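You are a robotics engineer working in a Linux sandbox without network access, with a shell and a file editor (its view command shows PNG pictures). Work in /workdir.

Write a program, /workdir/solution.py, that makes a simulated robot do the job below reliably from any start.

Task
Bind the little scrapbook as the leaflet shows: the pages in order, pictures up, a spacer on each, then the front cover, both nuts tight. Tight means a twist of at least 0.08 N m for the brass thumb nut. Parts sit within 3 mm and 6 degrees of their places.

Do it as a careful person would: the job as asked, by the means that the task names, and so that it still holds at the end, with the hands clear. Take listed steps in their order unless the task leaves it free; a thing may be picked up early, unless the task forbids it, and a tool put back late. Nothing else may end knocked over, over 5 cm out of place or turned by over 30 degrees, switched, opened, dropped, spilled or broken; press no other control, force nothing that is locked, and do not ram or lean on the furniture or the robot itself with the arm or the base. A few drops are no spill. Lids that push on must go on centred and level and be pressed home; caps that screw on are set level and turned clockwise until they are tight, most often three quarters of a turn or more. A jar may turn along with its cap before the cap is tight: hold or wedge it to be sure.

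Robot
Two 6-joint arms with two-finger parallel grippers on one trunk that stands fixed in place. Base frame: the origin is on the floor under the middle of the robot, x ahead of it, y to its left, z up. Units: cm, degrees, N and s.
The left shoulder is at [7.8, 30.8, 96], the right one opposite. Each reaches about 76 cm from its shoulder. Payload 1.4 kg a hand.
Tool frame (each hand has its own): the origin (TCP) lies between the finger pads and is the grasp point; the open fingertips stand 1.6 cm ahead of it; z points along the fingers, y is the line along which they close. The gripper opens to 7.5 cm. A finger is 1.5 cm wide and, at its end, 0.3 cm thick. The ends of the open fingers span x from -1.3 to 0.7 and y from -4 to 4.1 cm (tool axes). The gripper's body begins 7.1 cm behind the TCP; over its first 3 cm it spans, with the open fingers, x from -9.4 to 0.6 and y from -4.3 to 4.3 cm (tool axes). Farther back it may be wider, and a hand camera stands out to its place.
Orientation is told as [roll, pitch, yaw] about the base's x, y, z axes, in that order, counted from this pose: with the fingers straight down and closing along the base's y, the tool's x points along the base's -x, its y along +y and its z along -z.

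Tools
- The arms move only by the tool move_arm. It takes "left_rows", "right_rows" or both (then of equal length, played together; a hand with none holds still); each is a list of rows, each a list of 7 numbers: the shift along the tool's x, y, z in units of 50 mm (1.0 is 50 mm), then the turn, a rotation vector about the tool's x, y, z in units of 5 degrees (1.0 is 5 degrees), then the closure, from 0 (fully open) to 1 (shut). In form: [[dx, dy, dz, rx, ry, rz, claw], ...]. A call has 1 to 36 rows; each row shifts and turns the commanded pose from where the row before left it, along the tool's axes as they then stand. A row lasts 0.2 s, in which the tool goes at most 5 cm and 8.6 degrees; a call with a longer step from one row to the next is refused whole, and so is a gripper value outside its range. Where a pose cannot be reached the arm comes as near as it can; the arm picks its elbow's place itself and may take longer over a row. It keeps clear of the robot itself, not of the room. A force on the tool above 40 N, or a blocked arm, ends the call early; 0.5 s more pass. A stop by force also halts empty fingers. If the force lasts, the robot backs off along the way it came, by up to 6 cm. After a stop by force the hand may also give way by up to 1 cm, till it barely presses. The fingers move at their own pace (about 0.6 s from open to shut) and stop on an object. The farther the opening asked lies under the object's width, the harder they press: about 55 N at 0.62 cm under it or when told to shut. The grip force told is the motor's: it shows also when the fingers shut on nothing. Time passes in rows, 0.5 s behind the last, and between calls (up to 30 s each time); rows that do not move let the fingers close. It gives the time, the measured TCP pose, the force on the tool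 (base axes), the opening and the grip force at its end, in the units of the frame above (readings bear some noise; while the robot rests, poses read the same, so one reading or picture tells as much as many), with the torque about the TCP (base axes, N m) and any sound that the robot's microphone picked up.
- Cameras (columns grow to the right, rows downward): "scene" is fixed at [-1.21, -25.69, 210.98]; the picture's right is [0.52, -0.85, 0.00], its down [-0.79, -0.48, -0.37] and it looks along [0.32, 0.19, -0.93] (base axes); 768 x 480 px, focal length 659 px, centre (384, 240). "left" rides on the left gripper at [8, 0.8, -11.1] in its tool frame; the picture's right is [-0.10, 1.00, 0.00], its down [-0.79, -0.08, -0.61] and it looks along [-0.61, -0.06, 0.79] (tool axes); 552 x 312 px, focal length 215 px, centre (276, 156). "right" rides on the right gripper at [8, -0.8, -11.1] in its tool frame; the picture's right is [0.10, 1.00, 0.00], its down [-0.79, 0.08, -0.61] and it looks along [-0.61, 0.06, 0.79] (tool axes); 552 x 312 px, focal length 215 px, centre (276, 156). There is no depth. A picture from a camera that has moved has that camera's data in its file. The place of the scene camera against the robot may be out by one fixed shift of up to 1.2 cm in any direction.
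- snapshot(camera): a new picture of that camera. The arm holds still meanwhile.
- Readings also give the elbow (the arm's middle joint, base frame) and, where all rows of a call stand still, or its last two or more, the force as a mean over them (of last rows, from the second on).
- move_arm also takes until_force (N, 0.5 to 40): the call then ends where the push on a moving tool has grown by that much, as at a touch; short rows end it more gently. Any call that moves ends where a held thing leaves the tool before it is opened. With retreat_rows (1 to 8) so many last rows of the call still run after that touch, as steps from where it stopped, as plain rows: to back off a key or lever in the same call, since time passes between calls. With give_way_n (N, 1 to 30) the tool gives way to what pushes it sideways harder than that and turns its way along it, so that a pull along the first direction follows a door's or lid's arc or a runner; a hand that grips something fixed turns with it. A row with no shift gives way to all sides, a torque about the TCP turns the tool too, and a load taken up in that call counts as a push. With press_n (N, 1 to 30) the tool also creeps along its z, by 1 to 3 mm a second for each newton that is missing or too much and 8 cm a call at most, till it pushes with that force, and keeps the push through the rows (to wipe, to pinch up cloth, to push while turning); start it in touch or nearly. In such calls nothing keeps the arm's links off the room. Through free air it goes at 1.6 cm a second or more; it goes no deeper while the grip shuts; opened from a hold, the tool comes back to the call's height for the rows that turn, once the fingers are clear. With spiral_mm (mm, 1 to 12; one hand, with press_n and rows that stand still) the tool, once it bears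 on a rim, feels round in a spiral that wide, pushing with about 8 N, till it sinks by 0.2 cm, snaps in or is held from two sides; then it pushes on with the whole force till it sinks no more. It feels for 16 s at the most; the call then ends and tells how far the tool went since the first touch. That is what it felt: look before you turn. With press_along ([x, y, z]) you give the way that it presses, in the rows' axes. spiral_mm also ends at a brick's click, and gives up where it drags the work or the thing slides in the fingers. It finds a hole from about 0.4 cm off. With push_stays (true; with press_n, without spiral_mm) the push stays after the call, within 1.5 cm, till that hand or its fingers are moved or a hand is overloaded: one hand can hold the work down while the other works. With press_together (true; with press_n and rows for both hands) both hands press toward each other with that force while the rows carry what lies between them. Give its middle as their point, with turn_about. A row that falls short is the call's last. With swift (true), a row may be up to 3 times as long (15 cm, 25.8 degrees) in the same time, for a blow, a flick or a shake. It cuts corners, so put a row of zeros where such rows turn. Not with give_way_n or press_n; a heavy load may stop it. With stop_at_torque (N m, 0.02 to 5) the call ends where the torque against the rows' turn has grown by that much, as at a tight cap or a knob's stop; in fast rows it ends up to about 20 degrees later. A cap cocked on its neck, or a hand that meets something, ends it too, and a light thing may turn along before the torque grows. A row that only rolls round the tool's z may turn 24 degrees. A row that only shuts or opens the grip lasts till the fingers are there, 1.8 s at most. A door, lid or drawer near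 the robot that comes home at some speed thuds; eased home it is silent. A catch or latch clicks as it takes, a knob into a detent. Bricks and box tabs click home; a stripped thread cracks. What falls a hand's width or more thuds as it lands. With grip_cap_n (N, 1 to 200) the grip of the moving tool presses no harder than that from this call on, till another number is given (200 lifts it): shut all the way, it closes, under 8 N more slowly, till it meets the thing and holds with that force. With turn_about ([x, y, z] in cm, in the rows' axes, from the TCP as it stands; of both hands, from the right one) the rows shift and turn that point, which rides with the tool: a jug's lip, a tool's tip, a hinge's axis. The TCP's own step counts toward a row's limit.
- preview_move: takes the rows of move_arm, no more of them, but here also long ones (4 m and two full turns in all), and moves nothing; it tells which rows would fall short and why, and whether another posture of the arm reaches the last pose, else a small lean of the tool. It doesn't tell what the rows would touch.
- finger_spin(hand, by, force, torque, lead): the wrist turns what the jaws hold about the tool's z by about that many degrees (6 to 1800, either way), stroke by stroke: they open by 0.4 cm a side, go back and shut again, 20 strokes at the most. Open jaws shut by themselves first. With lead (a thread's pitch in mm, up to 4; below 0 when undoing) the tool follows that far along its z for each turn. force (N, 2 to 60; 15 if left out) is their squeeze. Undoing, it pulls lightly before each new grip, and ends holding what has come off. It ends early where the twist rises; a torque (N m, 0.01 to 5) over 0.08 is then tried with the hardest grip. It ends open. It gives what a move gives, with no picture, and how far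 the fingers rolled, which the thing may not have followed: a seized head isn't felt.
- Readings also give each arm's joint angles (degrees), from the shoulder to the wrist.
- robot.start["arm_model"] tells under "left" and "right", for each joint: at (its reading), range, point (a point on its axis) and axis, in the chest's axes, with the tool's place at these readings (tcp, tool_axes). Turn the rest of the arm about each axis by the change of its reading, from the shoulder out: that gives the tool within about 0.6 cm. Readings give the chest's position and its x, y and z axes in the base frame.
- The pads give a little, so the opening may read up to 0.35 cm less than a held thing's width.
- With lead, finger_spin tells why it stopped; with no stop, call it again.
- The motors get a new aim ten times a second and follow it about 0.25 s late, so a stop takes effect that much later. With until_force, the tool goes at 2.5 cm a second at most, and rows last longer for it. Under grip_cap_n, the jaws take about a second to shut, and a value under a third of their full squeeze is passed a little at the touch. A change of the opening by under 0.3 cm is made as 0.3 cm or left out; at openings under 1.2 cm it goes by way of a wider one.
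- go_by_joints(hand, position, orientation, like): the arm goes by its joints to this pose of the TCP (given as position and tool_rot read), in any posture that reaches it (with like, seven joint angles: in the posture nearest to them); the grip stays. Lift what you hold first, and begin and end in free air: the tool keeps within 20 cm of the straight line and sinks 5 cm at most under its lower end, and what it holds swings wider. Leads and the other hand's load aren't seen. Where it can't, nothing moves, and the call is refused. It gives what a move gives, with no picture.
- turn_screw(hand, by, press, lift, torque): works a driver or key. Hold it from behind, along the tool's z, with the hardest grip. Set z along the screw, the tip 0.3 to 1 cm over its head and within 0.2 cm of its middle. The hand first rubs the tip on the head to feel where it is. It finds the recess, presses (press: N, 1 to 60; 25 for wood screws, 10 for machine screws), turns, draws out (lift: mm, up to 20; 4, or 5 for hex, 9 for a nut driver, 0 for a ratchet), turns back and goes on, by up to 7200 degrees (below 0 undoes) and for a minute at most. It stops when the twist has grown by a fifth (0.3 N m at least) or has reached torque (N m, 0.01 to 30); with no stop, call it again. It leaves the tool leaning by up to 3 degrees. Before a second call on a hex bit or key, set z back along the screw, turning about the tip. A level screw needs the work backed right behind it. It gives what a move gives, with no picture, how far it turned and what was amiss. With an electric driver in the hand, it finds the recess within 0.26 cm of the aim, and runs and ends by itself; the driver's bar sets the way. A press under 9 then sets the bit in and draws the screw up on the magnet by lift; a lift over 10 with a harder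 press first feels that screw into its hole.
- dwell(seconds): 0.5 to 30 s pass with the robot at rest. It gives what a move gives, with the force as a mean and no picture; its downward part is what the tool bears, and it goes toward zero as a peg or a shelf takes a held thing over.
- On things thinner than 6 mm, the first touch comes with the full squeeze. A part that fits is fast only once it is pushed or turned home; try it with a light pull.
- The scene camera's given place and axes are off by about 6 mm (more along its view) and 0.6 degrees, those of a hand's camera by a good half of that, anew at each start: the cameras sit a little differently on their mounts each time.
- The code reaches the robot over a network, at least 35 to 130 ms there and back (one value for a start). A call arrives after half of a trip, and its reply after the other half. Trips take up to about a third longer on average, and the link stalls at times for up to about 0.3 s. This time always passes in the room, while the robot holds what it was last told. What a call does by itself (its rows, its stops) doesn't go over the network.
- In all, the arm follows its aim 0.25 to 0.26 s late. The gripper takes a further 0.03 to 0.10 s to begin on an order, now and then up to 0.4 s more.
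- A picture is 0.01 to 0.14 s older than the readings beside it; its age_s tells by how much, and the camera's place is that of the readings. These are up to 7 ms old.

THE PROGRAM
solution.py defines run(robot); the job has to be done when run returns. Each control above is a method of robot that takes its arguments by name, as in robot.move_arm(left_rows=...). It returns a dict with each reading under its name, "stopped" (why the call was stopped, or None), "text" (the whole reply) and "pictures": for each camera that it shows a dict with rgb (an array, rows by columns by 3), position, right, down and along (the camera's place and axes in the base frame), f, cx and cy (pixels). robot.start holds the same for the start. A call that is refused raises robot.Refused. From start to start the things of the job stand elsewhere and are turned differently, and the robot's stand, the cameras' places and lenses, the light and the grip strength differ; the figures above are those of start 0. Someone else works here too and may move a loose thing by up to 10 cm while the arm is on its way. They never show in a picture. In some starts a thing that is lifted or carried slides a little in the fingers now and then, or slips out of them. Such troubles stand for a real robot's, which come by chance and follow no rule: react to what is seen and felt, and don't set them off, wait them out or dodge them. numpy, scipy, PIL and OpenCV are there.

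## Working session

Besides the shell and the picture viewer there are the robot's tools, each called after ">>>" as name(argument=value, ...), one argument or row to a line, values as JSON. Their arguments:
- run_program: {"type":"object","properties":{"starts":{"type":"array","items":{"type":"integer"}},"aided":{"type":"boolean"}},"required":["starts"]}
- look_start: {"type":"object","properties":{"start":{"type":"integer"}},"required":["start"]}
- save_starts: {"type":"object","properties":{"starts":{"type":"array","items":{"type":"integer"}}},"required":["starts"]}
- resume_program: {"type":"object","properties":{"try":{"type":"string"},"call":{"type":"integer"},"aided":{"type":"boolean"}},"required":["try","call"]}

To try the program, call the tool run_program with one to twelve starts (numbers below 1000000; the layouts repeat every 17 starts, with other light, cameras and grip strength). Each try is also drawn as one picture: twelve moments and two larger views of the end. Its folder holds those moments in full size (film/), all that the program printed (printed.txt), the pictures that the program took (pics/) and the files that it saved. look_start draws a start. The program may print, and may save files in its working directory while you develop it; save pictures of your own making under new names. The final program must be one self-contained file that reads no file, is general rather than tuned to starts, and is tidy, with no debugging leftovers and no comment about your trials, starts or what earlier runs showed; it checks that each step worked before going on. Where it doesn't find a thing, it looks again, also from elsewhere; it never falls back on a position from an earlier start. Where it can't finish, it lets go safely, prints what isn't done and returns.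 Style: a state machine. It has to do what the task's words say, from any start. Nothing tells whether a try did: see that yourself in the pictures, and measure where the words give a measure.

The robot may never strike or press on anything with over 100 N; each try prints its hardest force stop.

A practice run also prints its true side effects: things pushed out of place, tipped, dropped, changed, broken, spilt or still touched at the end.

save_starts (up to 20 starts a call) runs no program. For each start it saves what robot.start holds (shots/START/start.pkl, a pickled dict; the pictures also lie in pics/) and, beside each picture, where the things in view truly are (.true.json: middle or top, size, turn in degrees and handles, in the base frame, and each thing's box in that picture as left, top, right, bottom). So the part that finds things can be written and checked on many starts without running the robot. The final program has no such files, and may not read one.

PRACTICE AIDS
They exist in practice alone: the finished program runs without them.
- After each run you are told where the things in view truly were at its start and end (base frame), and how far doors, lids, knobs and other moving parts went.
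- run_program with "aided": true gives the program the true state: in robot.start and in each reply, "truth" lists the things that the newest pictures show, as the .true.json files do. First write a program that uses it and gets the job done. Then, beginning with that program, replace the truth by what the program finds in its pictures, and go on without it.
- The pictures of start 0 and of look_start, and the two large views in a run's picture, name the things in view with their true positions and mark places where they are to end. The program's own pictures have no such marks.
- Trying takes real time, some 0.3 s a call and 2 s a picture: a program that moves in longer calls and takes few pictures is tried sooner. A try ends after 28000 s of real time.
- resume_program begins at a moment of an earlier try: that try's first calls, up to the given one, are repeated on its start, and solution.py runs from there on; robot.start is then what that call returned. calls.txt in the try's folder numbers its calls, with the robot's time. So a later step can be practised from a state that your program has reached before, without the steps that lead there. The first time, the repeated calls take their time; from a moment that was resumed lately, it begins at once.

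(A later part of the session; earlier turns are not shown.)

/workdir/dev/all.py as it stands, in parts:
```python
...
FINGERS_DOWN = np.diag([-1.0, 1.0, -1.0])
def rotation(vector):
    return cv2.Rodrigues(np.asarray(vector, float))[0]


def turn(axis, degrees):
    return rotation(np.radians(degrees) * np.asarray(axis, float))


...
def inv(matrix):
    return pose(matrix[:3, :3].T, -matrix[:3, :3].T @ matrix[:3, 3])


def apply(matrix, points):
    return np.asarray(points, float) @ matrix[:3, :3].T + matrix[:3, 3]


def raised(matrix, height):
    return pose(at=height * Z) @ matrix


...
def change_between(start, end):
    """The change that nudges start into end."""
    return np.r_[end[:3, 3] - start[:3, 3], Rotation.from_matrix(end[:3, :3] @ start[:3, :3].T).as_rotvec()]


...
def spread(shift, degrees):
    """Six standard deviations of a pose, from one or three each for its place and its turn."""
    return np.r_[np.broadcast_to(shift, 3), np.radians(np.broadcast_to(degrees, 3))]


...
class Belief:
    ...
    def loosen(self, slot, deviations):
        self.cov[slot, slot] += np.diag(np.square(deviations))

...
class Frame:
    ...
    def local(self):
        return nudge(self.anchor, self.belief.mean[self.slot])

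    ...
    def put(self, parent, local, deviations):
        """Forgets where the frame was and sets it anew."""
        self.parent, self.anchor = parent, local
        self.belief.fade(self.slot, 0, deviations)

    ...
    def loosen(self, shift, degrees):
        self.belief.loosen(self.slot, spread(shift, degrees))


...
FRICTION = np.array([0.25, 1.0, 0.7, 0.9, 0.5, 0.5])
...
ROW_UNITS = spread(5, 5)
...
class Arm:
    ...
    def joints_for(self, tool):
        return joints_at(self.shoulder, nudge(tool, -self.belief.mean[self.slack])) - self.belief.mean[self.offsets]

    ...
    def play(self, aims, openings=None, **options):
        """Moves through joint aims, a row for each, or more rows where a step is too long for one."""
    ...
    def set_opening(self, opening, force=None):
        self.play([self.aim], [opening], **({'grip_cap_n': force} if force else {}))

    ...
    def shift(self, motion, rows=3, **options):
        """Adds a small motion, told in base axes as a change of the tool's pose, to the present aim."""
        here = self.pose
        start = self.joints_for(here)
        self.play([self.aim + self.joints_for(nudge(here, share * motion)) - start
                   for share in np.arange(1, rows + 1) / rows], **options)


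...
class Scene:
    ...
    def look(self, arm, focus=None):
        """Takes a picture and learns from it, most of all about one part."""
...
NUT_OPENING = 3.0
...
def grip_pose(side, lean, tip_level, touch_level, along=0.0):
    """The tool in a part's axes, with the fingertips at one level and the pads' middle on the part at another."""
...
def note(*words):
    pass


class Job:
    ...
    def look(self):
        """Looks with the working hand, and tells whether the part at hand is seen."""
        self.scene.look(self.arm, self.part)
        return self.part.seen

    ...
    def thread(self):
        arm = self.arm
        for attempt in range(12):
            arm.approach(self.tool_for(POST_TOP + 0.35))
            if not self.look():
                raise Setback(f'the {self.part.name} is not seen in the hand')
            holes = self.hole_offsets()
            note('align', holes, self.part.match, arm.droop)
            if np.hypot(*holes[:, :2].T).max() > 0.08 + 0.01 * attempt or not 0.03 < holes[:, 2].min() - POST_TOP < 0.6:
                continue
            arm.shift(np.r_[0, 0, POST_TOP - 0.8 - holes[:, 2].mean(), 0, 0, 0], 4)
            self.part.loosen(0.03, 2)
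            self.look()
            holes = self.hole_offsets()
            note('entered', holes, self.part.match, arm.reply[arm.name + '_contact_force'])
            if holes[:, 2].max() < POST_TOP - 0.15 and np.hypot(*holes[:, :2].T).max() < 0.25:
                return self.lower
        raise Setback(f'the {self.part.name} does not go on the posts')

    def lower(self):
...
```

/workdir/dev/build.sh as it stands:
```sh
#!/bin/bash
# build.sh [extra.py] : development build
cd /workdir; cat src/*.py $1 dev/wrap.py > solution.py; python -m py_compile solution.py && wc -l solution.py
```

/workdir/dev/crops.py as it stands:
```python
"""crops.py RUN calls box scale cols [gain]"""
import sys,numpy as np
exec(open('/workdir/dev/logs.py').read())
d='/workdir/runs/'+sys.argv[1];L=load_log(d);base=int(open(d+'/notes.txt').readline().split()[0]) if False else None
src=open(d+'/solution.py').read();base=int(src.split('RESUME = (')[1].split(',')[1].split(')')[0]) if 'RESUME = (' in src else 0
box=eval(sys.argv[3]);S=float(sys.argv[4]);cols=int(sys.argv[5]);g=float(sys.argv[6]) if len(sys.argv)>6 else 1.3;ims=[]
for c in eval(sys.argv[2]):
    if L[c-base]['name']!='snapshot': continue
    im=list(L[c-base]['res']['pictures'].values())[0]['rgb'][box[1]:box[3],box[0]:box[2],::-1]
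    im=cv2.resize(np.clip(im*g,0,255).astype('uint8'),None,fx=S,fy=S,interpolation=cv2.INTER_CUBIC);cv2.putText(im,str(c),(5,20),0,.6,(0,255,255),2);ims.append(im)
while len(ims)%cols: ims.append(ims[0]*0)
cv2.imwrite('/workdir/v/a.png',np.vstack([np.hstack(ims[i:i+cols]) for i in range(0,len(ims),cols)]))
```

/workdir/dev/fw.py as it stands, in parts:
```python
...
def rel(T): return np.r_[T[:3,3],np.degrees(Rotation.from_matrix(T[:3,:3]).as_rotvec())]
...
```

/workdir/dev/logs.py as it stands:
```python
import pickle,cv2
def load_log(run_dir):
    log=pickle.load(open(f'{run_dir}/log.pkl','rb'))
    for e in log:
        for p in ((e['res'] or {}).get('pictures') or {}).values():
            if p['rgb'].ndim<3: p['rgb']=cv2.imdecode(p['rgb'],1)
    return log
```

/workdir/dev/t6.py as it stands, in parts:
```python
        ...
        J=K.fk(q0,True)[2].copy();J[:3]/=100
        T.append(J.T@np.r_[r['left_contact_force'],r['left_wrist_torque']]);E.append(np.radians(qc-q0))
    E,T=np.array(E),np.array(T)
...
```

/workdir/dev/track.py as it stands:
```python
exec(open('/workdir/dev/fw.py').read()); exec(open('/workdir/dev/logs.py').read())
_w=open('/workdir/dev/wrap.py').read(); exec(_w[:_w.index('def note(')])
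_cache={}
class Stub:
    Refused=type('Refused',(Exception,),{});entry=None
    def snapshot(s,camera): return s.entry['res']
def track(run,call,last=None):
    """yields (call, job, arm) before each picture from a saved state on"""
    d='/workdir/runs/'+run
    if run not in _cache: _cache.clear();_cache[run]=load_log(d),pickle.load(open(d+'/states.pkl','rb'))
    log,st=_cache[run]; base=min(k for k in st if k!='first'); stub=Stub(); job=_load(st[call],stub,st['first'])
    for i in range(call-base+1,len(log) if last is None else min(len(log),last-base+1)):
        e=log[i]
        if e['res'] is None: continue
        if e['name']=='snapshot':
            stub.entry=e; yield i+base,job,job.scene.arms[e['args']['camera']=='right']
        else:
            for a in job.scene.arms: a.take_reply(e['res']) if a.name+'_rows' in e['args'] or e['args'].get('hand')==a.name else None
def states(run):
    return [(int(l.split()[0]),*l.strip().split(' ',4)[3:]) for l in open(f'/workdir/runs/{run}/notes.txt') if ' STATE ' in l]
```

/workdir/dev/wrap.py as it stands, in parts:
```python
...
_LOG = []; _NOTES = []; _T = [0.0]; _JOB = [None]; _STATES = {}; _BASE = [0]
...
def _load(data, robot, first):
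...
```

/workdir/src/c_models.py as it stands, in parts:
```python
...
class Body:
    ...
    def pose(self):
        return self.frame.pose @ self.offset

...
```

View /workdir/start0/pics/000_scene.png

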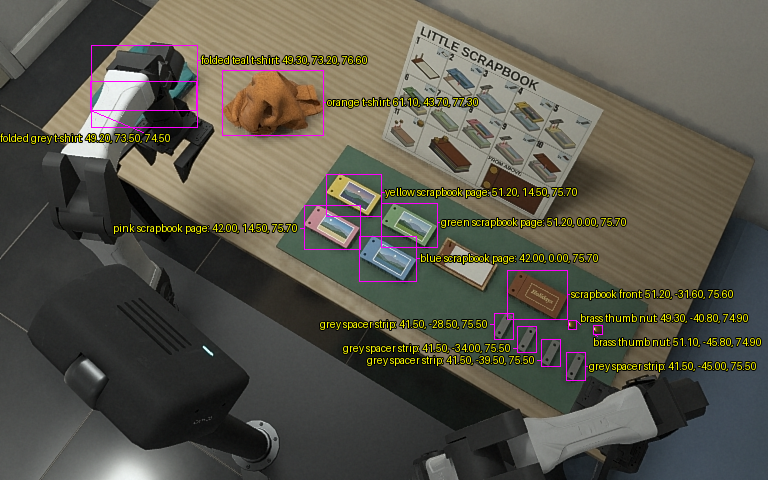

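```bash
cd /workdir && cat runs/017_start12/notes.txt; ls runs/017_start12 runs/017_start12/pics | head -40; cat dev/t17.py dev/t18.py
```

```text
309 400s scan True []
312 403s over [3.36 -40.47 -1.28 0.02 -0.05 -0.00] 0.97
314 406s hover [-0.13 0.21 0.26] 0.91 [3.21 -40.44 -1.01 0.01 0.01 -0.00]
316 408s hover [0.11 0.01 -0.03] 0.98 [3.21 -40.43 -1.01 -0.01 0.05 0.00]
318 410s down [0.04 -0.07 -0.06] 0.86
320 411s shut 1.50 [3.22 -40.37 -1.01 0.01 0.06 0.00] 0.67 ('T', [41.2, -22.5, 74.9], -90.0, 0, [[39.5, 4.9, 77.1]])
322 412s lifted [-0.06 -0.01 0.07 -0.04 -0.03 -0.02] 0.89 ('T', [41.9, -30.6, 76.1], -43.0, 2, [[39.5, 4.9, 77.1]]) [0.04 0.02 0.07 0.01 0.01 0.00]
322 412s stroke 100 -40
325 418s above [0.54 -0.39 5.86] 0.79 [-0.70 0.20 -1.80 -0.01 -0.01 -0.02] ('T', [38.2, 9.2, 81.9], 46.0, 1, [[39.5, 4.9, 77.1]])
327 420s align [0.19 -0.09 3.93] 0.24 [-0.40 0.00 1.20 -0.02 0.02 -0.02] ('T', [37.8, 9.5, 79.9], 46.0, 0, [[39.5, 4.9, 77.1]])
329 422s align [0.00 0.02 3.85] 0.07 [0.50 -0.20 1.10 -0.02 0.02 -0.03] ('T', [37.7, 9.6, 79.9], 46.0, 0, [[39.5, 4.9, 77.1]])
331 424s press [-0.02 0.16 3.43] 0.08 [0.20 -0.70 0.50 -0.05 0.02 -0.02] ('T', [37.7, 9.7, 79.4], 46.0, 0, [[39.5, 4.9, 77.1]])
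333 426s press [-0.02 0.14 3.28] 0.09 [1.20 1.60 5.10 -0.02 0.02 0.00] ('T', [37.7, 9.7, 79.3], 46.0, 0, [[39.5, 4.9, 77.1]])
335 428s press [-0.01 0.15 3.27] 0.15 [1.10 0.80 7.70 -0.09 0.04 -0.03] ('T', [37.7, 9.7, 79.3], 46.0, 0, [[39.5, 4.9, 77.1]])
335 428s STATE set 100 -40
337 430s turn [0.07 0.13 3.27] 0.13 [2.00 1.30 6.70 -0.04 0.05 0.09] ('T', [37.7, 9.7, 79.3], 12.0, 0, [[39.5, 5.0, 77.1]])
339 434s turn [0.11 0.10 3.26] 0.55 [-2.80 -4.90 4.70 -0.02 0.04 0.09] ('T', [37.7, 9.7, 79.3], -23.0, 0, [[39.5, 5.0, 77.1]])
341 437s turn [0.14 0.05 3.24] 0.38 [-2.00 -5.20 3.80 0.11 -0.05 0.03] ('T', [37.7, 9.8, 79.2], -58.0, 0, [[39.5, 5.0, 77.2]])
343 439s turn [0.11 -0.04 3.23] 0.44 [-1.80 -4.80 3.80 0.06 0.02 0.07] ('T', [37.7, 9.8, 79.2], -93.0, 0, [[39.5, 5.0, 77.2]])
343 439s STATE turned 100 -40
345 440s open [0.06 -0.06 2.62] 0.81 [-0.80 -2.00 1.10 -0.02 -0.04 0.00] ('T', [37.7, 9.7, 79.2], -93.0, 0, [[39.5, 5.0, 77.1]])
347 442s up [0.04 -0.01 4.52] 1.06 [-1.80 -2.90 -0.10 -0.02 -0.02 0.01] ('T', [37.7, 9.7, 79.2], -93.0, 0, [[39.5, 5.0, 77.1]])
runs/017_start12:
calls.txt
film
film.png
log.pkl
notes.txt
pics
printed.txt
solution.py
states.pkl

runs/017_start12/pics:
346_left.json
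346_left.png
349_right.json
349_right.png
352_right.json
352_right.png
354_right.json
354_right.png
356_right.json
356_right.png
358_right.json
358_right.png
360_right.json
360_right.png
363_right.json
363_right.png
366_right.json
366_right.png
368_right.json
368_right.png
370_right.json
370_right.png
372_right.json
372_right.png
374_right.json
374_right.png
376_right.json
376_right.png
exec(open('/workdir/dev/fw.py').read())
class R: start=pickle.load(open('shots/2/start.pkl','rb'))
sc=Scene(R)
sc.parts[4].frame.put(sc.book,pose(at=(0,0,2.4)),np.zeros(6))
for bx,by in [(47,-15),(52,-5),(47,-5),(47,-10),(47,5),(52,-10),(37,5),(47,0)]:
    sc.board.put(None,pose(at=(bx+2.5,by+4.7,75.4)),np.zeros(6));ob=Obstacles(sc)
    ob.high[[i for i in range(len(ob.high)) if ob.high[i,2]>3.3 and ob.high[i,2]<4],2]=0
    for arm in sc.arms:
        out=f'{bx},{by} {arm.name[0]}: '
        for post in HOLES:
            for lean in (0,10,20,25,30,35,40):
                s=plan_stroke(sc,ob,arm,post,nut_grip(0,lean),5);out+=f'{s[0]-s[1] if s else 0:4d}'
            out+=' |'
        print(out)
exec(open('/workdir/dev/track.py').read())
ims=[]
def crop(sc,view,part,c,S=10,r=22):
    u=view.project(part.middle)[0].round().astype(int);u=np.clip(u,r,view.size-r)
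    im=cv2.resize(np.clip(view.rgb[u[1]-r:u[1]+r,u[0]-r:u[0]+r,::-1]*1.5/view.gain.mean(),0,255).astype('uint8'),None,fx=S,fy=S,interpolation=cv2.INTER_CUBIC)
    for e in measure_edges(view,sc.bodies,sc.covers,[part],2):
        for p,f,w in zip(view.project(apply(part.pose,e.local))[0],e.found,e.trust):
            a,b=(tuple(((x-u+r+.5)*S).astype(int).tolist()) for x in (p,f))
            cv2.line(im,a,b,(0,0,255),1);cv2.circle(im,a,2,(0,255,0) if w>.25 else (255,0,0),-1)
    cv2.putText(im,f'{c} {part.match}'[:9],(5,20),0,.6,(0,255,255),2);return im
if __name__=='__main__':
  exec(open('/workdir/dev/logs.py').read())
  log=load_log('/workdir/runs/015_start12');st=pickle.load(open('/workdir/runs/014_start12/states.pkl','rb'))
  _cache['015_start12']=log,{306:st[306],'first':st['first']}
  for c,job,arm in track('015_start12',306,322):
    sc=job.scene;view=sc.look(arm);sc.search(view,'nut')
    nuts=[p for p in sc.parts if p.name=='nut' and p.known]
    print(c,[(rel(p.frame.local),p.match,p.level_known) for p in nuts])
    ims.append(crop(sc,view,nuts[0],c))
  sheet(ims,'/workdir/v/a.png',4)
```

```bash
cd /workdir && tail -12 runs/017_start12/calls.txt && cat > dev/x.py <<'EOF'
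RESUME = ('017_start12', 343)
def F(arm): return np.r_[arm.reply[arm.name + '_contact_force'], arm.reply[arm.name + '_wrist_torque']]
def truth(job):
    things = _LOG[-1]['res'].get('truth') or []
    if isinstance(things, dict): things = things['things']
    nut = [t for t in things if 'nut' in t['name']]
    nut = max(nut, key=lambda t: t['centre'][2]) if nut else None
    back = [(t['centre'], t['yaw'], t['tilt']) for t in things if 'back' in t['name']]
    return nut and ('T', nut['centre'], nut['yaw'], nut['tilt'], back)
def glide(arm, tools, **options):
    goals = np.array([arm.joints] + [arm.joints_for(tool) for tool in tools])
    ways = np.clip(np.diff(goals, axis=0) / 0.15, -1, 1)
    arm.play(list(goals[1:] + arm.droop + ways * FRICTION), **options)
    return goals[-1]
def experiment(job):
    scene = job.scene; arm = scene.arms[1]; post = job.post; first, last = job.first, job.last
    nut = [p for p in scene.parts if p.name == 'nut' and not p.known][0]
    height = 3.23
    def tool_for(side, h): return scene.book.pose @ pose(turn(Z, side), post + h * Z) @ grip_pose(0, job.lean, 0.25, 0.65)
    arm.play([arm.joints + arm.droop]); arm.set_opening(NUT_OPENING)
    nut.frame.put(scene.book, pose(at=post + height * Z), spread((0.02, 0.02, 0.2), (0.5, 0.5, 0))); nut.bound = True
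    for stroke in range(17):
        at = last
        for attempt in range(3):
            sides = np.linspace(at, first, int(abs(first - at) / 7) + 2)[1:]
            if attempt: sides = np.r_[first - 7, first - 14, first - 21, first - 28, first - 21, first - 14, first - 7, first]
            goal = glide(arm, [tool_for(s, height + 0.3 * min(1, (first - s) / 28)) for s in sides])
            arm.droop = np.clip(arm.droop + 0.6 * (goal - arm.joints), -2, 2)
            nut.frame.loosen((0, 0, 0.04), 0); scene.look(arm)
            miss = change_between(tool_for(first, height), arm.pose)
            note('back', miss[:3], nut.frame.local[:3, 3] - post, nut.match, scene.book.local, truth(job))
            if np.hypot(*miss[:2]) < 0.15 and abs(miss[2]) < 0.2: break
        if nut.seen: height = nut.frame.local[2, 3]
        note('STATE', 'ready', stroke); job.height = height
        arm.set_opening(0, 25); note('shut', arm.width, F(arm))
        centre = apply(scene.book.pose, post); here = arm.pose
        about = lambda a: pose(at=centre - 0.7 * Z) @ pose(turn(Z, -a)) @ pose(at=-centre) @ here
        for half in np.array_split(np.linspace(0, first - last, 21)[1:], 2):
            glide(arm, [about(a) for a in half]); note('turn', change_between(raised(about(half[-1]), 0.7), arm.pose)[:3], F(arm), [l for l in arm.reply['text'].split('\n') if 'sound' in l.lower() or 'hear' in l.lower()])
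        arm.play([arm.joints + arm.droop]); arm.set_opening(NUT_OPENING)
    arm.shift(np.r_[0, 0, 3, 0, 0, 0], 4); scene.look(arm); note('up', truth(job))
EOF
dev/build.sh dev/x.py
```

```text
336 430.5 s move_arm
337 430.6 s snapshot
338 433.5 s move_arm
339 433.6 s snapshot
340 436.8 s move_arm
341 436.9 s snapshot
342 438.7 s move_arm
343 438.7 s snapshot
344 440.0 s move_arm
345 440.1 s snapshot
346 441.8 s move_arm
347 441.9 s snapshot
1468 solution.py
```

>>> resume_program(
  try="017_start12",
  call=343,
  aided=true,
)

```text
start 12: the program ran to its end; ended at 718 s after 149 calls; force stops 0; side effects: none; picture: runs/018_start12/film.png
truly, at the start (base frame, cm): blue scrapbook page middle [32.0, 20.0, 75.7], turned -90.0 degrees; grey spacer strip middle [31.5, -8.5, 75.5], turned -90.0 degrees; yellow scrapbook page middle [41.2, 34.5, 75.7], turned -90.0 degrees; grey spacer strip middle [31.5, -14.0, 75.5], turned -90.0 degrees; green scrapbook page middle [41.2, 20.0, 75.7], turned -90.0 degrees; grey spacer strip middle [31.5, -19.5, 75.5], turned -90.0 degrees; pink scrapbook page middle [32.0, 34.5, 75.7], turned -90.0 degrees; grey spacer strip middle [31.5, -25.0, 75.5], turned -90.0 degrees; scrapbook front middle [41.2, -11.6, 75.6], turned -90.0 degrees; brass thumb nut middle [41.2, -22.5, 74.9], turned -90.0 degrees; brass thumb nut middle [42.7, -30.7, 74.9], turned -43.0 degrees; scrapbook back middle [39.5, 4.9, 77.1], turned -90.0 degrees; green craft board middle [37.0, 5.0, 74.6], turned -90.0 degrees
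truly, at the end (base frame, cm): blue scrapbook page middle [39.6, 5.0, 76.0], turned -91.0 degrees; grey spacer strip middle [39.6, 9.7, 76.1], turned -91.0 degrees; yellow scrapbook page middle [39.5, 5.1, 76.5], turned -91.0 degrees; grey spacer strip middle [39.6, 9.8, 76.6], turned -89.0 degrees; green scrapbook page middle [39.5, 5.1, 77.1], turned -91.0 degrees; grey spacer strip middle [39.6, 9.8, 77.1], turned -91.0 degrees; pink scrapbook page middle [39.5, 5.1, 77.6], turned -91.0 degrees; grey spacer strip middle [39.6, 9.8, 77.7], turned 91.0 degrees; scrapbook front middle [39.6, 5.0, 78.0], turned -90.0 degrees; brass thumb nut middle [41.2, -22.5, 74.9], turned -90.0 degrees; brass thumb nut middle [37.8, 9.7, 78.8], turned 91.0 degrees; scrapbook back middle [39.6, 5.0, 77.1], turned -90.0 degrees; green craft board middle [37.0, 5.0, 74.6], turned -90.0 degrees; scrapbook leaflet middle [70.7, 3.9, 86.8], turned -79.0 degrees; orange t-shirt middle [51.1, 63.7, 77.3], its own corners (two of the hem, then the upper outer ends) [[43.8, 63.7, 73.6], [51.0, 65.1, 73.6], [56.4, 54.4, 73.6], [46.2, 72.1, 73.6]], the middle of its top edge [59.0, 62.8, 74.2], 19% lying open
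real 607 sim 717.8 calls 150 todo 0 setbacks 0
```

```bash
cd /workdir && cat runs/018_start12/notes.txt | cut -c1-230
```

```text
347 445s back [-0.18 0.26 0.05] [0.00 0.00 3.23] 0.53 [-0.03 0.00 0.00 -0.18 -0.06 -0.30] ('T', [37.7, 9.7, 79.2], -93.0, 0, [([39.5, 5.0, 77.1], -90.0, 0)])
349 448s back [0.00 -0.02 0.07] [0.00 0.00 3.23] 0.52 [-0.02 0.00 0.00 -0.18 -0.06 -0.35] ('T', [37.7, 9.7, 79.2], -93.0, 0, [([39.5, 5.0, 77.1], -90.0, 0)])
349 448s STATE ready 0
350 450s shut 1.55 [-2.10 -1.30 -0.30 0.04 -0.02 -0.01]
351 453s turn [0.01 0.02 -0.03] [-2.80 -3.20 2.10 0.00 -0.04 0.03] []
352 455s turn [0.02 -0.07 0.01] [0.20 0.90 2.10 0.03 0.05 0.02] []
356 462s back [0.04 -0.04 -0.05] [0.00 0.00 3.23] 0.51 [-0.02 0.00 0.00 -0.18 -0.06 -0.45] ('T', [37.7, 9.7, 79.2], 128.0, 0, [([39.5, 5.0, 77.1], -90.0, 0)])
356 462s STATE ready 1
357 464s shut 1.54 [-2.80 -2.20 0.00 -0.01 -0.01 -0.07]
358 467s turn [-0.02 -0.01 -0.02] [-1.80 -3.30 2.10 -0.01 -0.10 -0.01] []
359 469s turn [0.03 -0.20 -0.02] [-1.10 -1.30 2.40 0.06 -0.04 0.09] []
363 476s back [0.03 -0.12 -0.10] [0.00 0.00 3.24] 0.63 [-0.01 0.00 0.00 -0.18 -0.06 -0.55] ('T', [37.7, 9.7, 79.2], -11.0, 0, [([39.5, 5.0, 77.1], -90.0, 0)])
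363 476s STATE ready 2
364 478s shut 1.54 [0.30 1.30 0.60 -0.09 -0.04 -0.02]
365 481s turn [0.02 0.05 -0.00] [-1.60 -2.40 2.10 0.04 0.01 0.06] []
366 483s turn [-0.01 -0.13 -0.02] [-2.70 -4.00 1.60 0.07 -0.02 0.02] []
370 490s back [-0.06 0.04 -0.05] [0.00 0.00 3.24] 0.53 [-0.01 0.00 0.00 -0.18 -0.06 -0.64] ('T', [37.7, 9.7, 79.2], -152.0, 0, [([39.5, 5.0, 77.1], -91.0, 0)])
370 490s STATE ready 3
371 491s shut 1.55 [0.10 0.60 2.30 -0.07 -0.04 0.00]
372 494s turn [-0.03 -0.08 -0.01] [-1.80 -2.30 2.70 0.00 -0.01 0.03] []
373 497s turn [-0.20 -0.13 -0.02] [-3.20 -4.60 1.60 0.13 0.00 0.02] []
377 504s back [-0.08 -0.03 -0.05] [0.00 0.00 3.24] 0.56 [0.00 0.00 0.00 -0.19 -0.06 -0.66] ('T', [37.7, 9.7, 79.1], 69.0, 0, [([39.5, 5.0, 77.1], -90.0, 0)])
377 504s STATE ready 4
378 506s shut 1.54 [0.60 1.90 2.80 -0.01 -0.02 0.02]
379 508s turn [-0.06 -0.05 -0.08] [-2.20 -3.80 1.70 0.04 -0.02 0.04] []
380 511s turn [-0.14 -0.01 -0.05] [0.10 -1.00 1.40 0.08 0.04 0.00] []
384 518s back [-0.04 -0.04 -0.11] [0.00 0.00 3.24] 0.60 [0.01 0.00 0.00 -0.19 -0.06 -0.70] ('T', [37.8, 9.7, 79.1], -71.0, 0, [([39.5, 5.0, 77.1], -90.0, 0)])
384 518s STATE ready 5
385 520s shut 1.54 [-1.40 -2.50 -0.70 0.06 -0.04 -0.02]
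386 522s turn [0.01 -0.07 0.03] [0.40 -0.20 3.90 0.03 0.00 0.04] []
387 525s turn [-0.11 -0.19 -0.01] [-1.90 -3.70 0.90 0.06 -0.02 0.03] []
391 532s back [0.12 0.02 -0.04] [0.00 0.00 3.23] 0.52 [0.02 0.00 0.00 -0.19 -0.06 -0.74] ('T', [37.7, 9.7, 79.1], 148.0, 0, [([39.5, 5.0, 77.1], -91.0, 0)])
391 532s STATE ready 6
392 534s shut 1.54 [0.00 1.10 2.40 -0.02 -0.08 -0.04]
393 536s turn [-0.02 0.04 -0.05] [-3.20 -3.10 1.40 0.07 0.00 0.07] []
394 539s turn [-0.00 -0.10 -0.06] [-3.80 -4.00 2.70 0.09 -0.05 0.03] []
398 546s back [0.08 0.07 -0.19] [0.00 0.00 3.23] 0.53 [0.02 0.00 0.00 -0.19 -0.06 -0.74] ('T', [37.7, 9.7, 79.0], 9.0, 0, [([39.5, 5.0, 77.1], -91.0, 0)])
398 546s STATE ready 7
399 547s shut 1.54 [-0.20 1.00 1.20 -0.06 -0.03 -0.01]
400 550s turn [-0.03 0.04 -0.02] [0.10 1.60 2.90 0.00 -0.01 0.05] []
401 553s turn [-0.18 -0.01 -0.10] [-4.30 -5.60 1.50 0.09 -0.03 0.01] []
405 560s back [0.10 -0.10 -0.10] [0.00 0.00 3.23] 0.55 [0.03 0.00 0.00 -0.19 -0.06 -0.71] ('T', [37.8, 9.7, 79.0], -131.0, 0, [([39.5, 5.0, 77.1], -91.0, 0)])
405 560s STATE ready 8
406 561s shut 1.54 [0.10 2.00 0.00 0.01 -0.05 -0.06]
407 564s turn [-0.07 0.05 -0.04] [-0.70 -1.10 3.70 0.09 0.01 0.07] []
408 567s turn [-0.17 -0.04 -0.05] [-2.00 -1.00 1.90 0.07 0.01 0.02] []
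412 573s back [0.07 0.10 -0.09] [0.00 0.00 3.23] 0.47 [0.03 0.00 0.00 -0.19 -0.06 -0.70] ('T', [37.8, 9.7, 79.0], 88.0, 0, [([39.5, 5.0, 77.1], -91.0, 0)])
412 573s STATE ready 9
413 575s shut 1.55 [0.50 1.80 0.30 -0.04 -0.01 -0.02]
414 578s turn [-0.04 -0.00 -0.09] [-2.30 -2.90 2.40 -0.01 -0.03 0.02] []
415 580s turn [-0.18 0.01 -0.16] [-3.80 -3.30 1.60 0.10 -0.04 0.07] []
419 587s back [0.06 -0.01 -0.17] [0.00 0.00 3.23] 0.50 [0.04 0.00 0.00 -0.19 -0.06 -0.72] ('T', [37.8, 9.7, 78.9], -51.0, 0, [([39.5, 5.0, 77.1], -91.0, 0)])
419 587s STATE ready 10
420 589s shut 1.52 [-2.50 -2.30 0.80 0.05 -0.04 -0.01]
421 592s turn [-0.04 0.00 -0.01] [-1.30 -1.10 4.10 -0.01 -0.02 0.07] []
422 594s turn [0.01 -0.09 -0.04] [-0.60 -0.70 1.50 0.09 0.01 0.00] []
426 601s back [0.18 0.06 -0.14] [0.00 0.00 3.23] 0.45 [0.05 0.00 0.00 -0.19 -0.06 -0.67] ('T', [37.8, 9.7, 78.9], 169.0, 0, [([39.5, 5.0, 77.1], -91.0, 0)])
428 604s back [0.46 0.24 0.28] [0.00 0.00 3.23] 0.39 [0.05 0.00 0.00 -0.19 -0.06 -0.63] ('T', [37.8, 9.7, 78.9], 169.0, 0, [([39.5, 5.0, 77.1], -91.0, 0)])
430 607s back [0.37 0.27 0.24] [0.00 0.00 3.23] 0.35 [0.05 0.00 0.00 -0.19 -0.06 -0.60] ('T', [37.8, 9.7, 78.9], 169.0, 0, [([39.5, 5.0, 77.1], -91.0, 0)])
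430 607s STATE ready 11
431 609s shut 1.54 [-0.90 1.00 1.80 -0.05 -0.10 -0.02]
432 611s turn [-0.09 0.15 -0.08] [-1.30 -0.40 0.50 0.08 -0.01 0.05] []
433 614s turn [-0.05 0.13 -0.07] [0.10 0.70 1.70 0.05 0.00 0.03] []
437 621s back [0.32 0.40 0.47] [0.00 0.00 3.23] 0.52 [0.05 0.01 0.00 -0.19 -0.06 -0.52] ('T', [37.7, 9.7, 78.9], 28.0, 0, [([39.5, 5.0, 77.1], -90.0, 0)])
439 624s back [0.47 0.43 0.48] [0.00 0.00 3.23] 0.37 [0.05 0.01 0.00 -0.19 -0.06 -0.43] ('T', [37.7, 9.7, 78.9], 28.0, 0, [([39.5, 5.0, 77.1], -90.0, 0)])
441 627s back [0.54 0.44 0.55] [0.00 0.00 3.23] 0.37 [0.04 0.01 0.00 -0.19 -0.06 -0.38] ('T', [37.7, 9.7, 78.9], 28.0, 0, [([39.5, 5.0, 77.1], -90.0, 0)])
441 627s STATE ready 12
442 629s shut 1.51 [-2.30 -1.40 -0.40 -0.02 0.01 -0.03]
443 632s turn [-0.01 0.15 -0.06] [-3.10 -4.50 0.50 0.02 0.00 0.09] []
444 634s turn [0.05 0.05 -0.10] [-2.70 -3.10 -0.30 0.05 0.00 0.01] []
448 641s back [0.50 0.42 0.50] [0.00 0.00 3.23] 0.49 [0.04 0.01 0.00 -0.19 -0.06 -0.34] ('T', [37.7, 9.7, 78.8], -112.0, 0, [([39.5, 5.0, 77.1], -90.0, 0)])
450 644s back [0.52 0.49 0.42] [0.00 0.00 3.23] 0.60 [0.04 0.01 0.00 -0.19 -0.06 -0.33] ('T', [37.7, 9.7, 78.8], -112.0, 0, [([39.5, 5.0, 77.1], -90.0, 0)])
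452 647s back [0.61 0.60 0.60] [0.00 0.00 3.23] 0.21 [0.04 0.01 0.00 -0.19 -0.06 -0.31] ('T', [37.7, 9.7, 78.8], -112.0, 0, [([39.5, 5.0, 77.1], -90.0, 0)])
452 647s STATE ready 13
453 649s shut 0.00 [-1.00 -1.10 1.50 -0.02 0.05 -0.02]
454 652s turn [0.59 0.37 -0.08] [-0.50 1.00 0.60 -0.01 0.00 0.03] []
455 654s turn [0.68 0.44 -0.26] [-3.40 -5.20 0.00 0.09 0.02 0.01] []
459 661s back [0.57 0.46 0.43] [-0.00 0.00 2.90] 0.64 [0.03 0.01 0.00 -0.19 -0.06 -0.25] ('T', [37.7, 9.8, 78.8], -112.0, 0, [([39.5, 5.0, 77.1], -90.0, 0)])
461 664s back [0.71 0.65 0.65] [-0.00 0.00 2.90] 0.58 [0.03 0.01 0.00 -0.19 -0.06 -0.23] ('T', [37.7, 9.8, 78.8], -112.0, 0, [([39.5, 5.0, 77.1], -90.0, 0)])
463 667s back [0.58 0.56 0.57] [-0.00 0.00 2.89] 0.65 [0.02 0.01 0.00 -0.19 -0.07 -0.22] ('T', [37.7, 9.8, 78.8], -112.0, 0, [([39.5, 5.0, 77.1], -90.0, 0)])
463 667s STATE ready 14
464 669s shut 0.00 [-0.80 -1.20 0.60 -0.01 0.03 -0.01]
465 672s turn [0.48 0.51 -0.20] [-2.60 -3.20 0.00 0.03 -0.02 0.02] []
466 675s turn [0.70 0.57 -0.15] [-3.10 -5.60 0.10 0.06 -0.06 -0.01] []
470 681s back [0.49 0.65 0.40] [-0.00 0.00 2.89] 0.45 [0.02 0.01 0.00 -0.19 -0.07 -0.21] ('T', [37.7, 9.7, 78.8], -111.0, 0, [([39.5, 5.0, 77.1], -90.0, 0)])
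472 684s back [0.51 0.66 0.45] [-0.00 0.00 2.89] 0.52 [0.02 0.01 0.00 -0.19 -0.07 -0.24] ('T', [37.7, 9.7, 78.8], -112.0, 0, [([39.5, 5.0, 77.1], -90.0, 0)])
474 687s back [0.53 0.93 0.55] [-0.00 0.00 2.89] 0.45 [0.03 0.01 0.00 -0.19 -0.07 -0.27] ('T', [37.7, 9.7, 78.8], -112.0, 0, [([39.5, 5.0, 77.1], -90.0, 0)])
474 687s STATE ready 15
475 689s shut 0.00 [-0.80 -0.50 0.90 -0.01 0.06 0.03]
476 692s turn [0.75 0.61 -0.27] [-2.60 -3.20 0.40 0.04 0.01 0.02] []
477 695s turn [0.79 0.43 -0.27] [-3.60 -5.30 -0.10 0.03 -0.03 -0.01] []
481 701s back [0.54 0.95 0.36] [-0.00 0.00 2.89] 0.49 [0.02 0.00 0.00 -0.19 -0.07 -0.19] ('T', [37.7, 9.6, 78.8], -128.0, 0, [([39.5, 4.9, 77.1], -90.0, 0)])
483 704s back [0.59 0.51 0.36] [-0.00 0.00 2.89] 0.49 [0.03 0.00 0.00 -0.19 -0.07 -0.20] ('T', [37.8, 9.7, 78.8], -128.0, 0, [([39.6, 4.9, 77.1], -90.0, 0)])
485 707s back [0.59 0.48 0.42] [-0.00 0.00 2.89] 0.54 [0.03 0.01 0.00 -0.19 -0.07 -0.22] ('T', [37.8, 9.7, 78.8], -128.0, 0, [([39.6, 4.9, 77.1], -90.0, 0)])
485 707s STATE ready 16
486 709s shut 1.54 [-0.20 0.20 1.50 -0.03 0.00 -0.02]
487 712s turn [0.02 0.11 -0.21] [-4.30 -3.70 2.10 0.10 -0.04 0.03] []
488 715s turn [0.11 0.11 -0.21] [-2.20 -3.10 0.30 0.10 -0.01 0.07] []
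492 718s up ('T', [37.8, 9.7, 78.8], 91.0, 0, [([39.6, 5.0, 77.1], -90.0, 0)])
```

```bash
cd /workdir && cat dev/track.py && cat > dev/t20.py <<'EOF'
exec(open('/workdir/dev/track.py').read())
st=pickle.load(open('/workdir/runs/018_start12/states.pkl','rb'))
class R: pass
for c in sorted(k for k in st if k!='first'):
    job=_load(st[c],R,st['first']);a=job.scene.arms[1]
    print(c,a.droop,a.aim-a.joints,a.joints)
EOF
python dev/t20.py; python - <<'EOF'
exec(open('/workdir/dev/logs.py').read())
L=load_log('/workdir/runs/018_start12')
for c in (425,427,429,436): print(c, L[c-343]['res']['text'][:700],'\n')
EOF
```

```text
exec(open('/workdir/dev/fw.py').read()); exec(open('/workdir/dev/logs.py').read())
_w=open('/workdir/dev/wrap.py').read(); exec(_w[:_w.index('def note(')])
_cache={}
class Stub:
    Refused=type('Refused',(Exception,),{});entry=None
    def snapshot(s,camera): return s.entry['res']
def track(run,call,last=None):
    """yields (call, job, arm) before each picture from a saved state on"""
    d='/workdir/runs/'+run
    if run not in _cache: _cache.clear();_cache[run]=load_log(d),pickle.load(open(d+'/states.pkl','rb'))
    log,st=_cache[run]; base=min(k for k in st if k!='first'); stub=Stub(); job=_load(st[call],stub,st['first'])
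    for i in range(call-base+1,len(log) if last is None else min(len(log),last-base+1)):
        e=log[i]
        if e['res'] is None: continue
        if e['name']=='snapshot':
            stub.entry=e; yield i+base,job,job.scene.arms[e['args']['camera']=='right']
        else:
            for a in job.scene.arms: a.take_reply(e['res']) if a.name+'_rows' in e['args'] or e['args'].get('hand')==a.name else None
def states(run):
    return [(int(l.split()[0]),*l.strip().split(' ',4)[3:]) for l in open(f'/workdir/runs/{run}/notes.txt') if ' STATE ' in l]
349 [-0.18 -0.24  0.09 -0.19  0.11  0.06] [-0.24  0.81 -0.73  0.82  0.68  0.57] [51.9  56.36 59.61 51.24 11.42 42.98]
356 [-0.2  -0.36  0.39 -0.39  0.28  0.15] [-0.19  0.51 -0.13  0.55  0.85  0.72] [51.91 56.56 59.52 51.12 11.16 42.92]
363 [-0.17 -0.32  0.27 -0.32  0.37  0.07] [-0.18  0.62 -0.39  0.68  0.89  0.53] [51.85 56.39 59.93 50.86 11.29 43.1 ]
370 [-0.21 -0.39  0.49 -0.44  0.35  0.11] [-0.22  0.45  0.12  0.36  0.81  0.64] [51.92 56.66 59.18 51.32 11.48 42.81]
377 [-0.25 -0.51  0.72 -0.7   0.33  0.13] [-0.23  0.31  0.24  0.12  0.82  0.54] [51.86 56.74 59.21 51.47 11.43 42.88]
384 [-0.24 -0.39  0.55 -0.54  0.28  0.1 ] [-0.22  0.6  -0.24  0.6   0.69  0.51] [51.78 56.37 59.89 50.75 11.54 42.97]
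391 [-0.24 -0.44  0.72 -0.58  0.33  0.21] [-0.24  0.33  0.41  0.26  0.88  0.77] [51.78 56.79 58.96 51.31 11.33 42.65]
398 [-0.24 -0.77  1.2  -0.78  0.34  0.32] [-0.21 -0.05  0.8   0.16  0.81  0.84] [51.77 57.11 58.76 51.34 11.43 42.61]
405 [-0.17 -0.87  1.38 -0.9   0.36  0.25] [-0.07  0.04  0.8   0.01  0.72  0.59] [51.6  56.7  59.23 51.3  11.56 43.  ]
412 [-0.22 -1.26  2.   -1.29  0.44  0.3 ] [-0.26 -0.48  1.62 -0.45  0.98  0.76] [51.83 57.14 58.51 51.69 11.39 42.82]
419 [-0.17 -1.37  2.   -1.28  0.28  0.14] [-0.14 -0.55  1.51 -0.37  0.7   0.53] [51.66 56.82 59.28 51.21 11.7  43.09]
430 [-0.09 -1.98  2.   -1.69  0.5   0.15] [-0.08 -1.13  2.54 -0.79  1.05  0.6 ] [51.64 56.93 58.09 51.54 11.55 43.03]
441 [-0.13 -1.96  2.   -1.85  0.56  0.33] [-0.11 -1.07  2.59 -0.86  1.07  0.91] [51.61 56.6  58.07 51.22 11.61 42.92]
452 [-0.03 -2.    2.   -1.79  0.44  0.27] [ 0.   -1.11  2.72 -0.79  0.84  0.86] [51.56 56.91 57.32 51.44 11.85 42.98]
463 [ 0.12 -2.    2.   -1.93  0.24  0.38] [ 0.17 -1.18  2.86 -1.01  0.61  0.85] [51.64 56.63 57.94 51.16 11.85 43.21]
474 [-0.04 -2.    2.   -2.   -0.02  0.29] [-0.04 -1.78  3.8  -1.23  0.26  0.86] [51.68 57.79 56.68 51.23 12.19 43.08]
485 [-0.   -2.    2.   -2.   -0.12  0.41] [ 0.03 -1.78  3.72 -1.74  0.37  0.78] [51.47 57.57 57.4  51.5  11.63 43.6 ]
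425 time_s: 601.2
left_position: [31.78, 36.73, 94.39]
left_tool_rot: [-0.6, -13.9, 0.6]
left_contact_force: [-0.3, 0.2, -0.2]
left_wrist_torque: [-0.02, -0.02, -0.04]
left_width: 7.48
left_finger_force: 0.0
left_joint angles: [-14.9, -3.8, 0.0, 115.7, 54.8, 86.0, -13.9]
left_elbow: [6.2, 30.09, 122.31]
right_position: [37.34, 10.35, 80.82]
right_tool_rot: [-0.4, -17.1, 96.0]
right_contact_force: [0.4, 1.2, 0.3]
right_wrist_torque: [-0.04, 0.0, -0.04]
right_width: 3.02
right_finger_force: 0.1
right_joint angles: [51.7, 57.1, 0.0, 58.4, 51.8, 78.5, -42.9]
right_elbow: [21.0, -11.0, 110.28]
right joints allow a turn about the tool's z of: [160.0, -70.0]
chest position: [0.0, -0.01, 95.99]
chest ax 

427 time_s: 604.1
left_position: [31.78, 36.73, 94.4]
left_tool_rot: [-0.6, -13.9, 0.6]
left_contact_force: [-0.7, -0.1, -1.0]
left_wrist_torque: [-0.05, 0.0, 0.01]
left_width: 7.48
left_finger_force: 0.1
left_joint angles: [-14.9, -3.8, 0.0, 115.7, 54.8, 86.0, -13.9]
left_elbow: [6.2, 30.09, 122.31]
right_position: [37.56, 10.53, 81.19]
right_tool_rot: [-1.3, -17.5, 95.9]
right_contact_force: [-2.8, -2.7, 0.8]
right_wrist_torque: [0.03, -0.02, -0.04]
right_width: 3.02
right_finger_force: 0.1
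right_joint angles: [51.8, 56.6, 0.0, 58.5, 51.2, 78.9, -42.6]
right_elbow: [20.91, -11.09, 110.49]
right joints allow a turn about the tool's z of: [160.0, -70.0]
chest position: [0.0, -0.01, 95.99]
chest  

429 time_s: 607.0
left_position: [31.78, 36.73, 94.4]
left_tool_rot: [-0.6, -13.9, 0.6]
left_contact_force: [0.1, -0.5, -0.3]
left_wrist_torque: [-0.01, -0.01, -0.05]
left_width: 7.48
left_finger_force: 0.0
left_joint angles: [-14.9, -3.8, 0.0, 115.7, 54.8, 86.0, -13.9]
left_elbow: [6.2, 30.09, 122.31]
right_position: [37.48, 10.56, 81.17]
right_tool_rot: [-0.9, -17.6, 96.3]
right_contact_force: [-0.7, -0.7, 0.5]
right_wrist_torque: [-0.01, -0.02, -0.03]
right_width: 3.02
right_finger_force: 0.1
right_joint angles: [51.7, 56.8, 0.0, 58.1, 51.7, 78.5, -43.0]
right_elbow: [20.91, -11.09, 110.49]
right joints allow a turn about the tool's z of: [160.0, -70.0]
chest position: [0.0, -0.01, 95.99]
che 

436 time_s: 620.7
left_position: [31.77, 36.74, 94.4]
left_tool_rot: [-0.6, -13.9, 0.6]
left_contact_force: [0.5, 0.3, 0.4]
left_wrist_torque: [-0.01, 0.0, 0.01]
left_width: 7.48
left_finger_force: 0.0
left_joint angles: [-14.9, -3.8, 0.0, 115.7, 54.8, 86.0, -13.8]
left_elbow: [6.2, 30.09, 122.31]
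right_position: [37.39, 10.67, 81.41]
right_tool_rot: [-1.2, -17.8, 96.2]
right_contact_force: [-2.5, -1.1, 0.0]
right_wrist_torque: [-0.02, -0.03, -0.01]
right_width: 3.02
right_finger_force: 0.1
right_joint angles: [51.9, 56.4, 0.0, 58.3, 51.5, 78.6, -42.8]
right_elbow: [20.78, -11.1, 110.6]
right joints allow a turn about the tool's z of: [160.0, -70.0]
chest position: [0.0, -0.01, 95.99]
chest axes 
```

```bash
cd /workdir && python dev/crops.py 018_start12 "[347,384,419,426,428,441,452,485,492]" "(176,90,376,250)" 2.6 3 1.5
```

```text
(no output)
```

View /workdir/v/a.png

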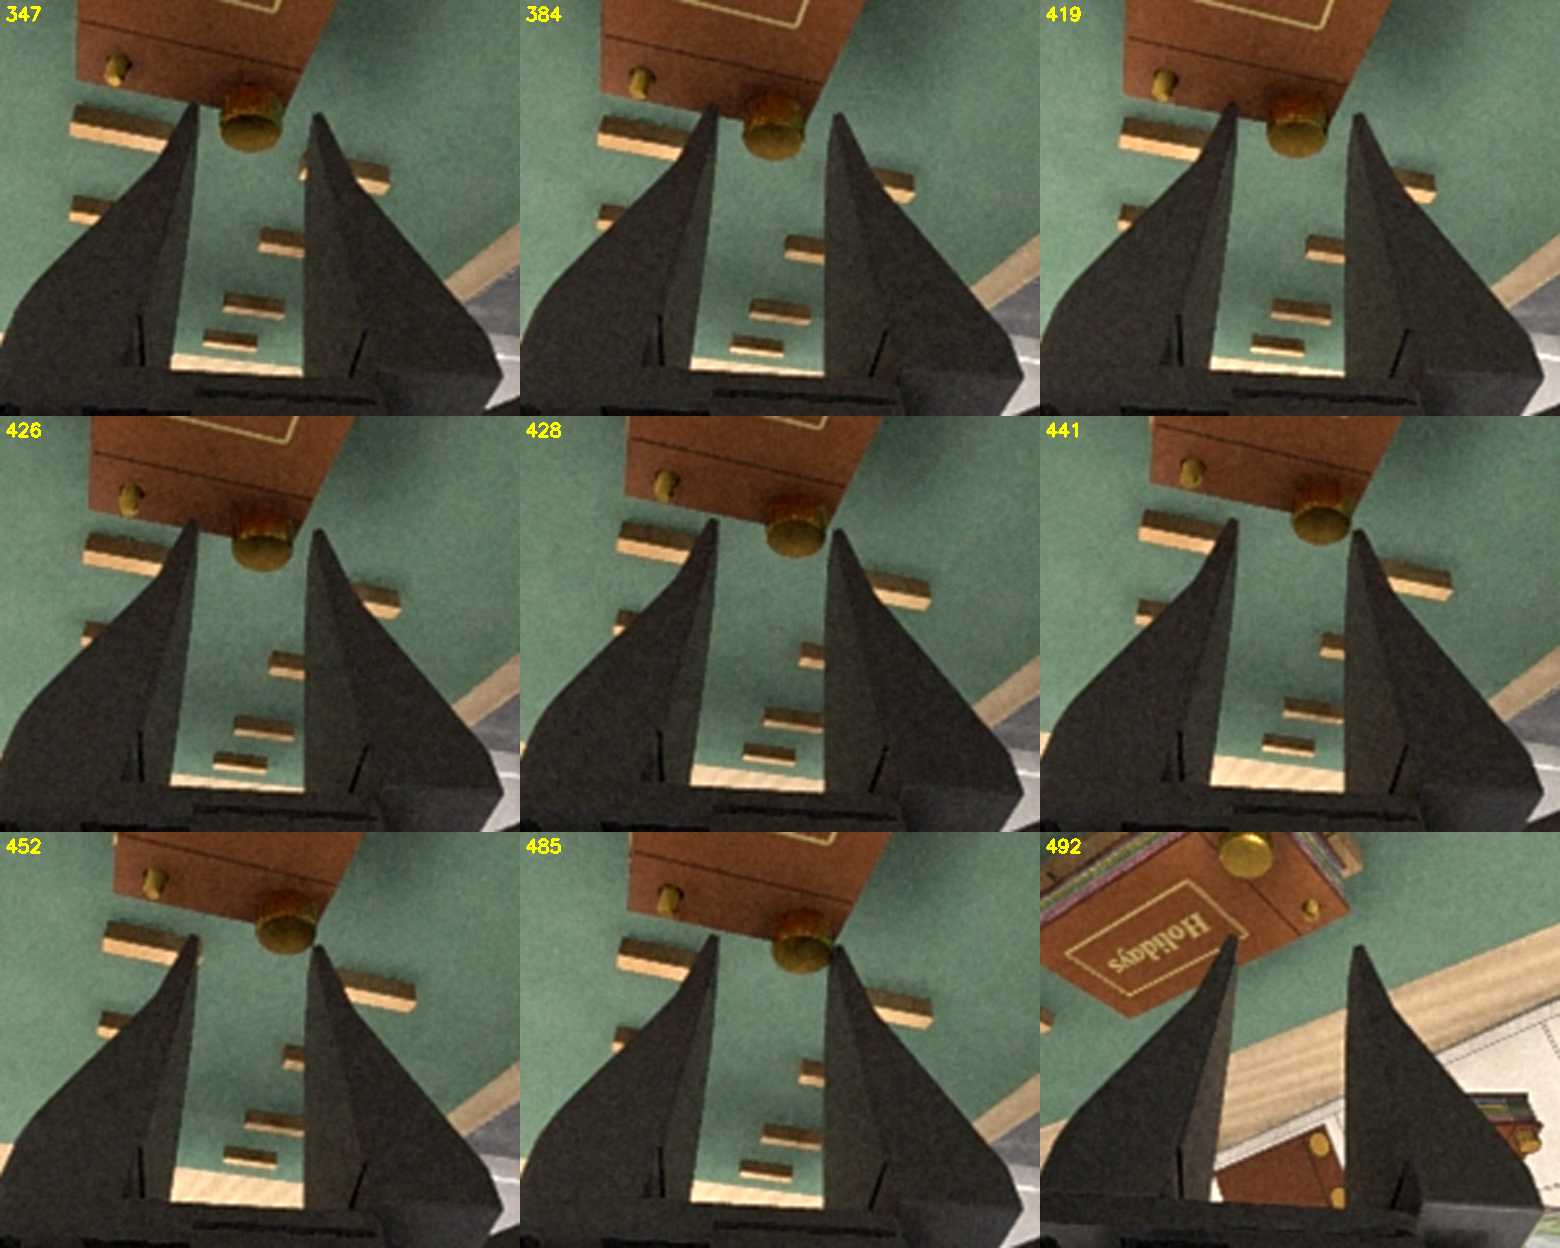

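```bash
cd /workdir && cat > dev/t21.py <<'EOF'
exec(open('/workdir/dev/track.py').read())
st=pickle.load(open('/workdir/runs/018_start12/states.pkl','rb'));L=load_log('/workdir/runs/018_start12')
class R: pass
job=_load(st[343] if 343 in st else st[349],R,st['first']);a=job.scene.arms[1]
def meas(r):
    rot = Rotation.from_euler('xyz', r['right_tool_rot'], degrees=True).as_matrix();return pose(rot @ FINGERS_DOWN, r['right_position'])
S=[k for k in st if k!='first']
for name in ('before','mid','after','round2'):
    C=a.command.copy();out=[]
    for c in range(350,493):
        e=L[c-343]
        if e['name']=='move_arm':
            for row in e['args']['right_rows']:
                row=np.array(row[:6])
                if name=='round2': row=row.round(2)
                s=row*ROW_UNITS;f=dict(before=0,mid=.5,after=1,round2=0)[name]
                C=C@pose(rotation(s[3:]),rotation(f*s[3:])@s[:3])
            last=e['res']
        if c in S: out.append(rel(inv(meas(last))@C))
    print(name);print(np.array(out)[::2])
EOF
python dev/t21.py
```

```text
before
[[ 0.3   0.11  0.35 -1.1  -0.03 -0.25]
 [ 0.37  0.11  0.36 -1.1   0.06 -0.13]
 [ 0.36  0.07  0.38 -1.03  0.12 -0.07]
 [ 0.45  0.18  0.27 -1.07  0.01 -0.4 ]
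 [ 0.48  0.28  0.23 -1.05 -0.23 -0.35]
 [ 0.42  0.5   0.09 -1.03 -0.31 -0.29]
 [ 0.47  0.56  0.15 -1.12 -0.06 -0.56]
 [ 0.74  0.53  0.02 -0.6   0.31 -0.55]]
mid
[[ 0.36  0.03  0.32 -1.1  -0.03 -0.25]
 [ 0.53 -0.11  0.27 -1.1   0.06 -0.13]
 [ 0.65 -0.31  0.2  -1.03  0.12 -0.07]
 [ 0.84 -0.37  0.03 -1.07  0.01 -0.4 ]
 [ 0.97 -0.45 -0.07 -1.05 -0.23 -0.35]
 [ 1.07 -0.42 -0.33 -1.03 -0.31 -0.29]
 [ 1.34 -0.56 -0.44 -1.12 -0.06 -0.56]
 [ 1.87 -0.7  -0.85 -0.6   0.31 -0.55]]
after
[[ 0.42 -0.04  0.29 -1.1  -0.03 -0.25]
 [ 0.7  -0.33  0.17 -1.1   0.06 -0.13]
 [ 0.94 -0.69  0.03 -1.03  0.12 -0.07]
 [ 1.23 -0.92 -0.2  -1.07  0.01 -0.4 ]
 [ 1.44 -1.18 -0.36 -1.05 -0.23 -0.35]
 [ 1.7  -1.35 -0.74 -1.03 -0.31 -0.29]
 [ 2.18 -1.69 -1.01 -1.12 -0.06 -0.56]
 [ 2.97 -1.95 -1.71 -0.6   0.31 -0.55]]
round2
[[ 0.42  0.21  0.05 -1.31 -0.22 -0.13]
 [ 0.66 -0.04 -0.03 -1.17 -0.44  0.33]
 [ 0.95  0.1  -0.23 -1.24 -0.7   0.84]
 [ 0.87 -0.12 -0.48 -1.32 -1.16  0.71]
 [ 0.69 -0.38 -0.65 -1.45 -1.82  0.93]
 [ 0.71 -0.51 -0.92 -1.42 -2.33  1.61]
 [ 1.13 -1.07 -1.02 -1.35 -2.59  1.82]
 [ 1.2  -1.4  -0.65 -1.06 -2.35  2.89]]
```

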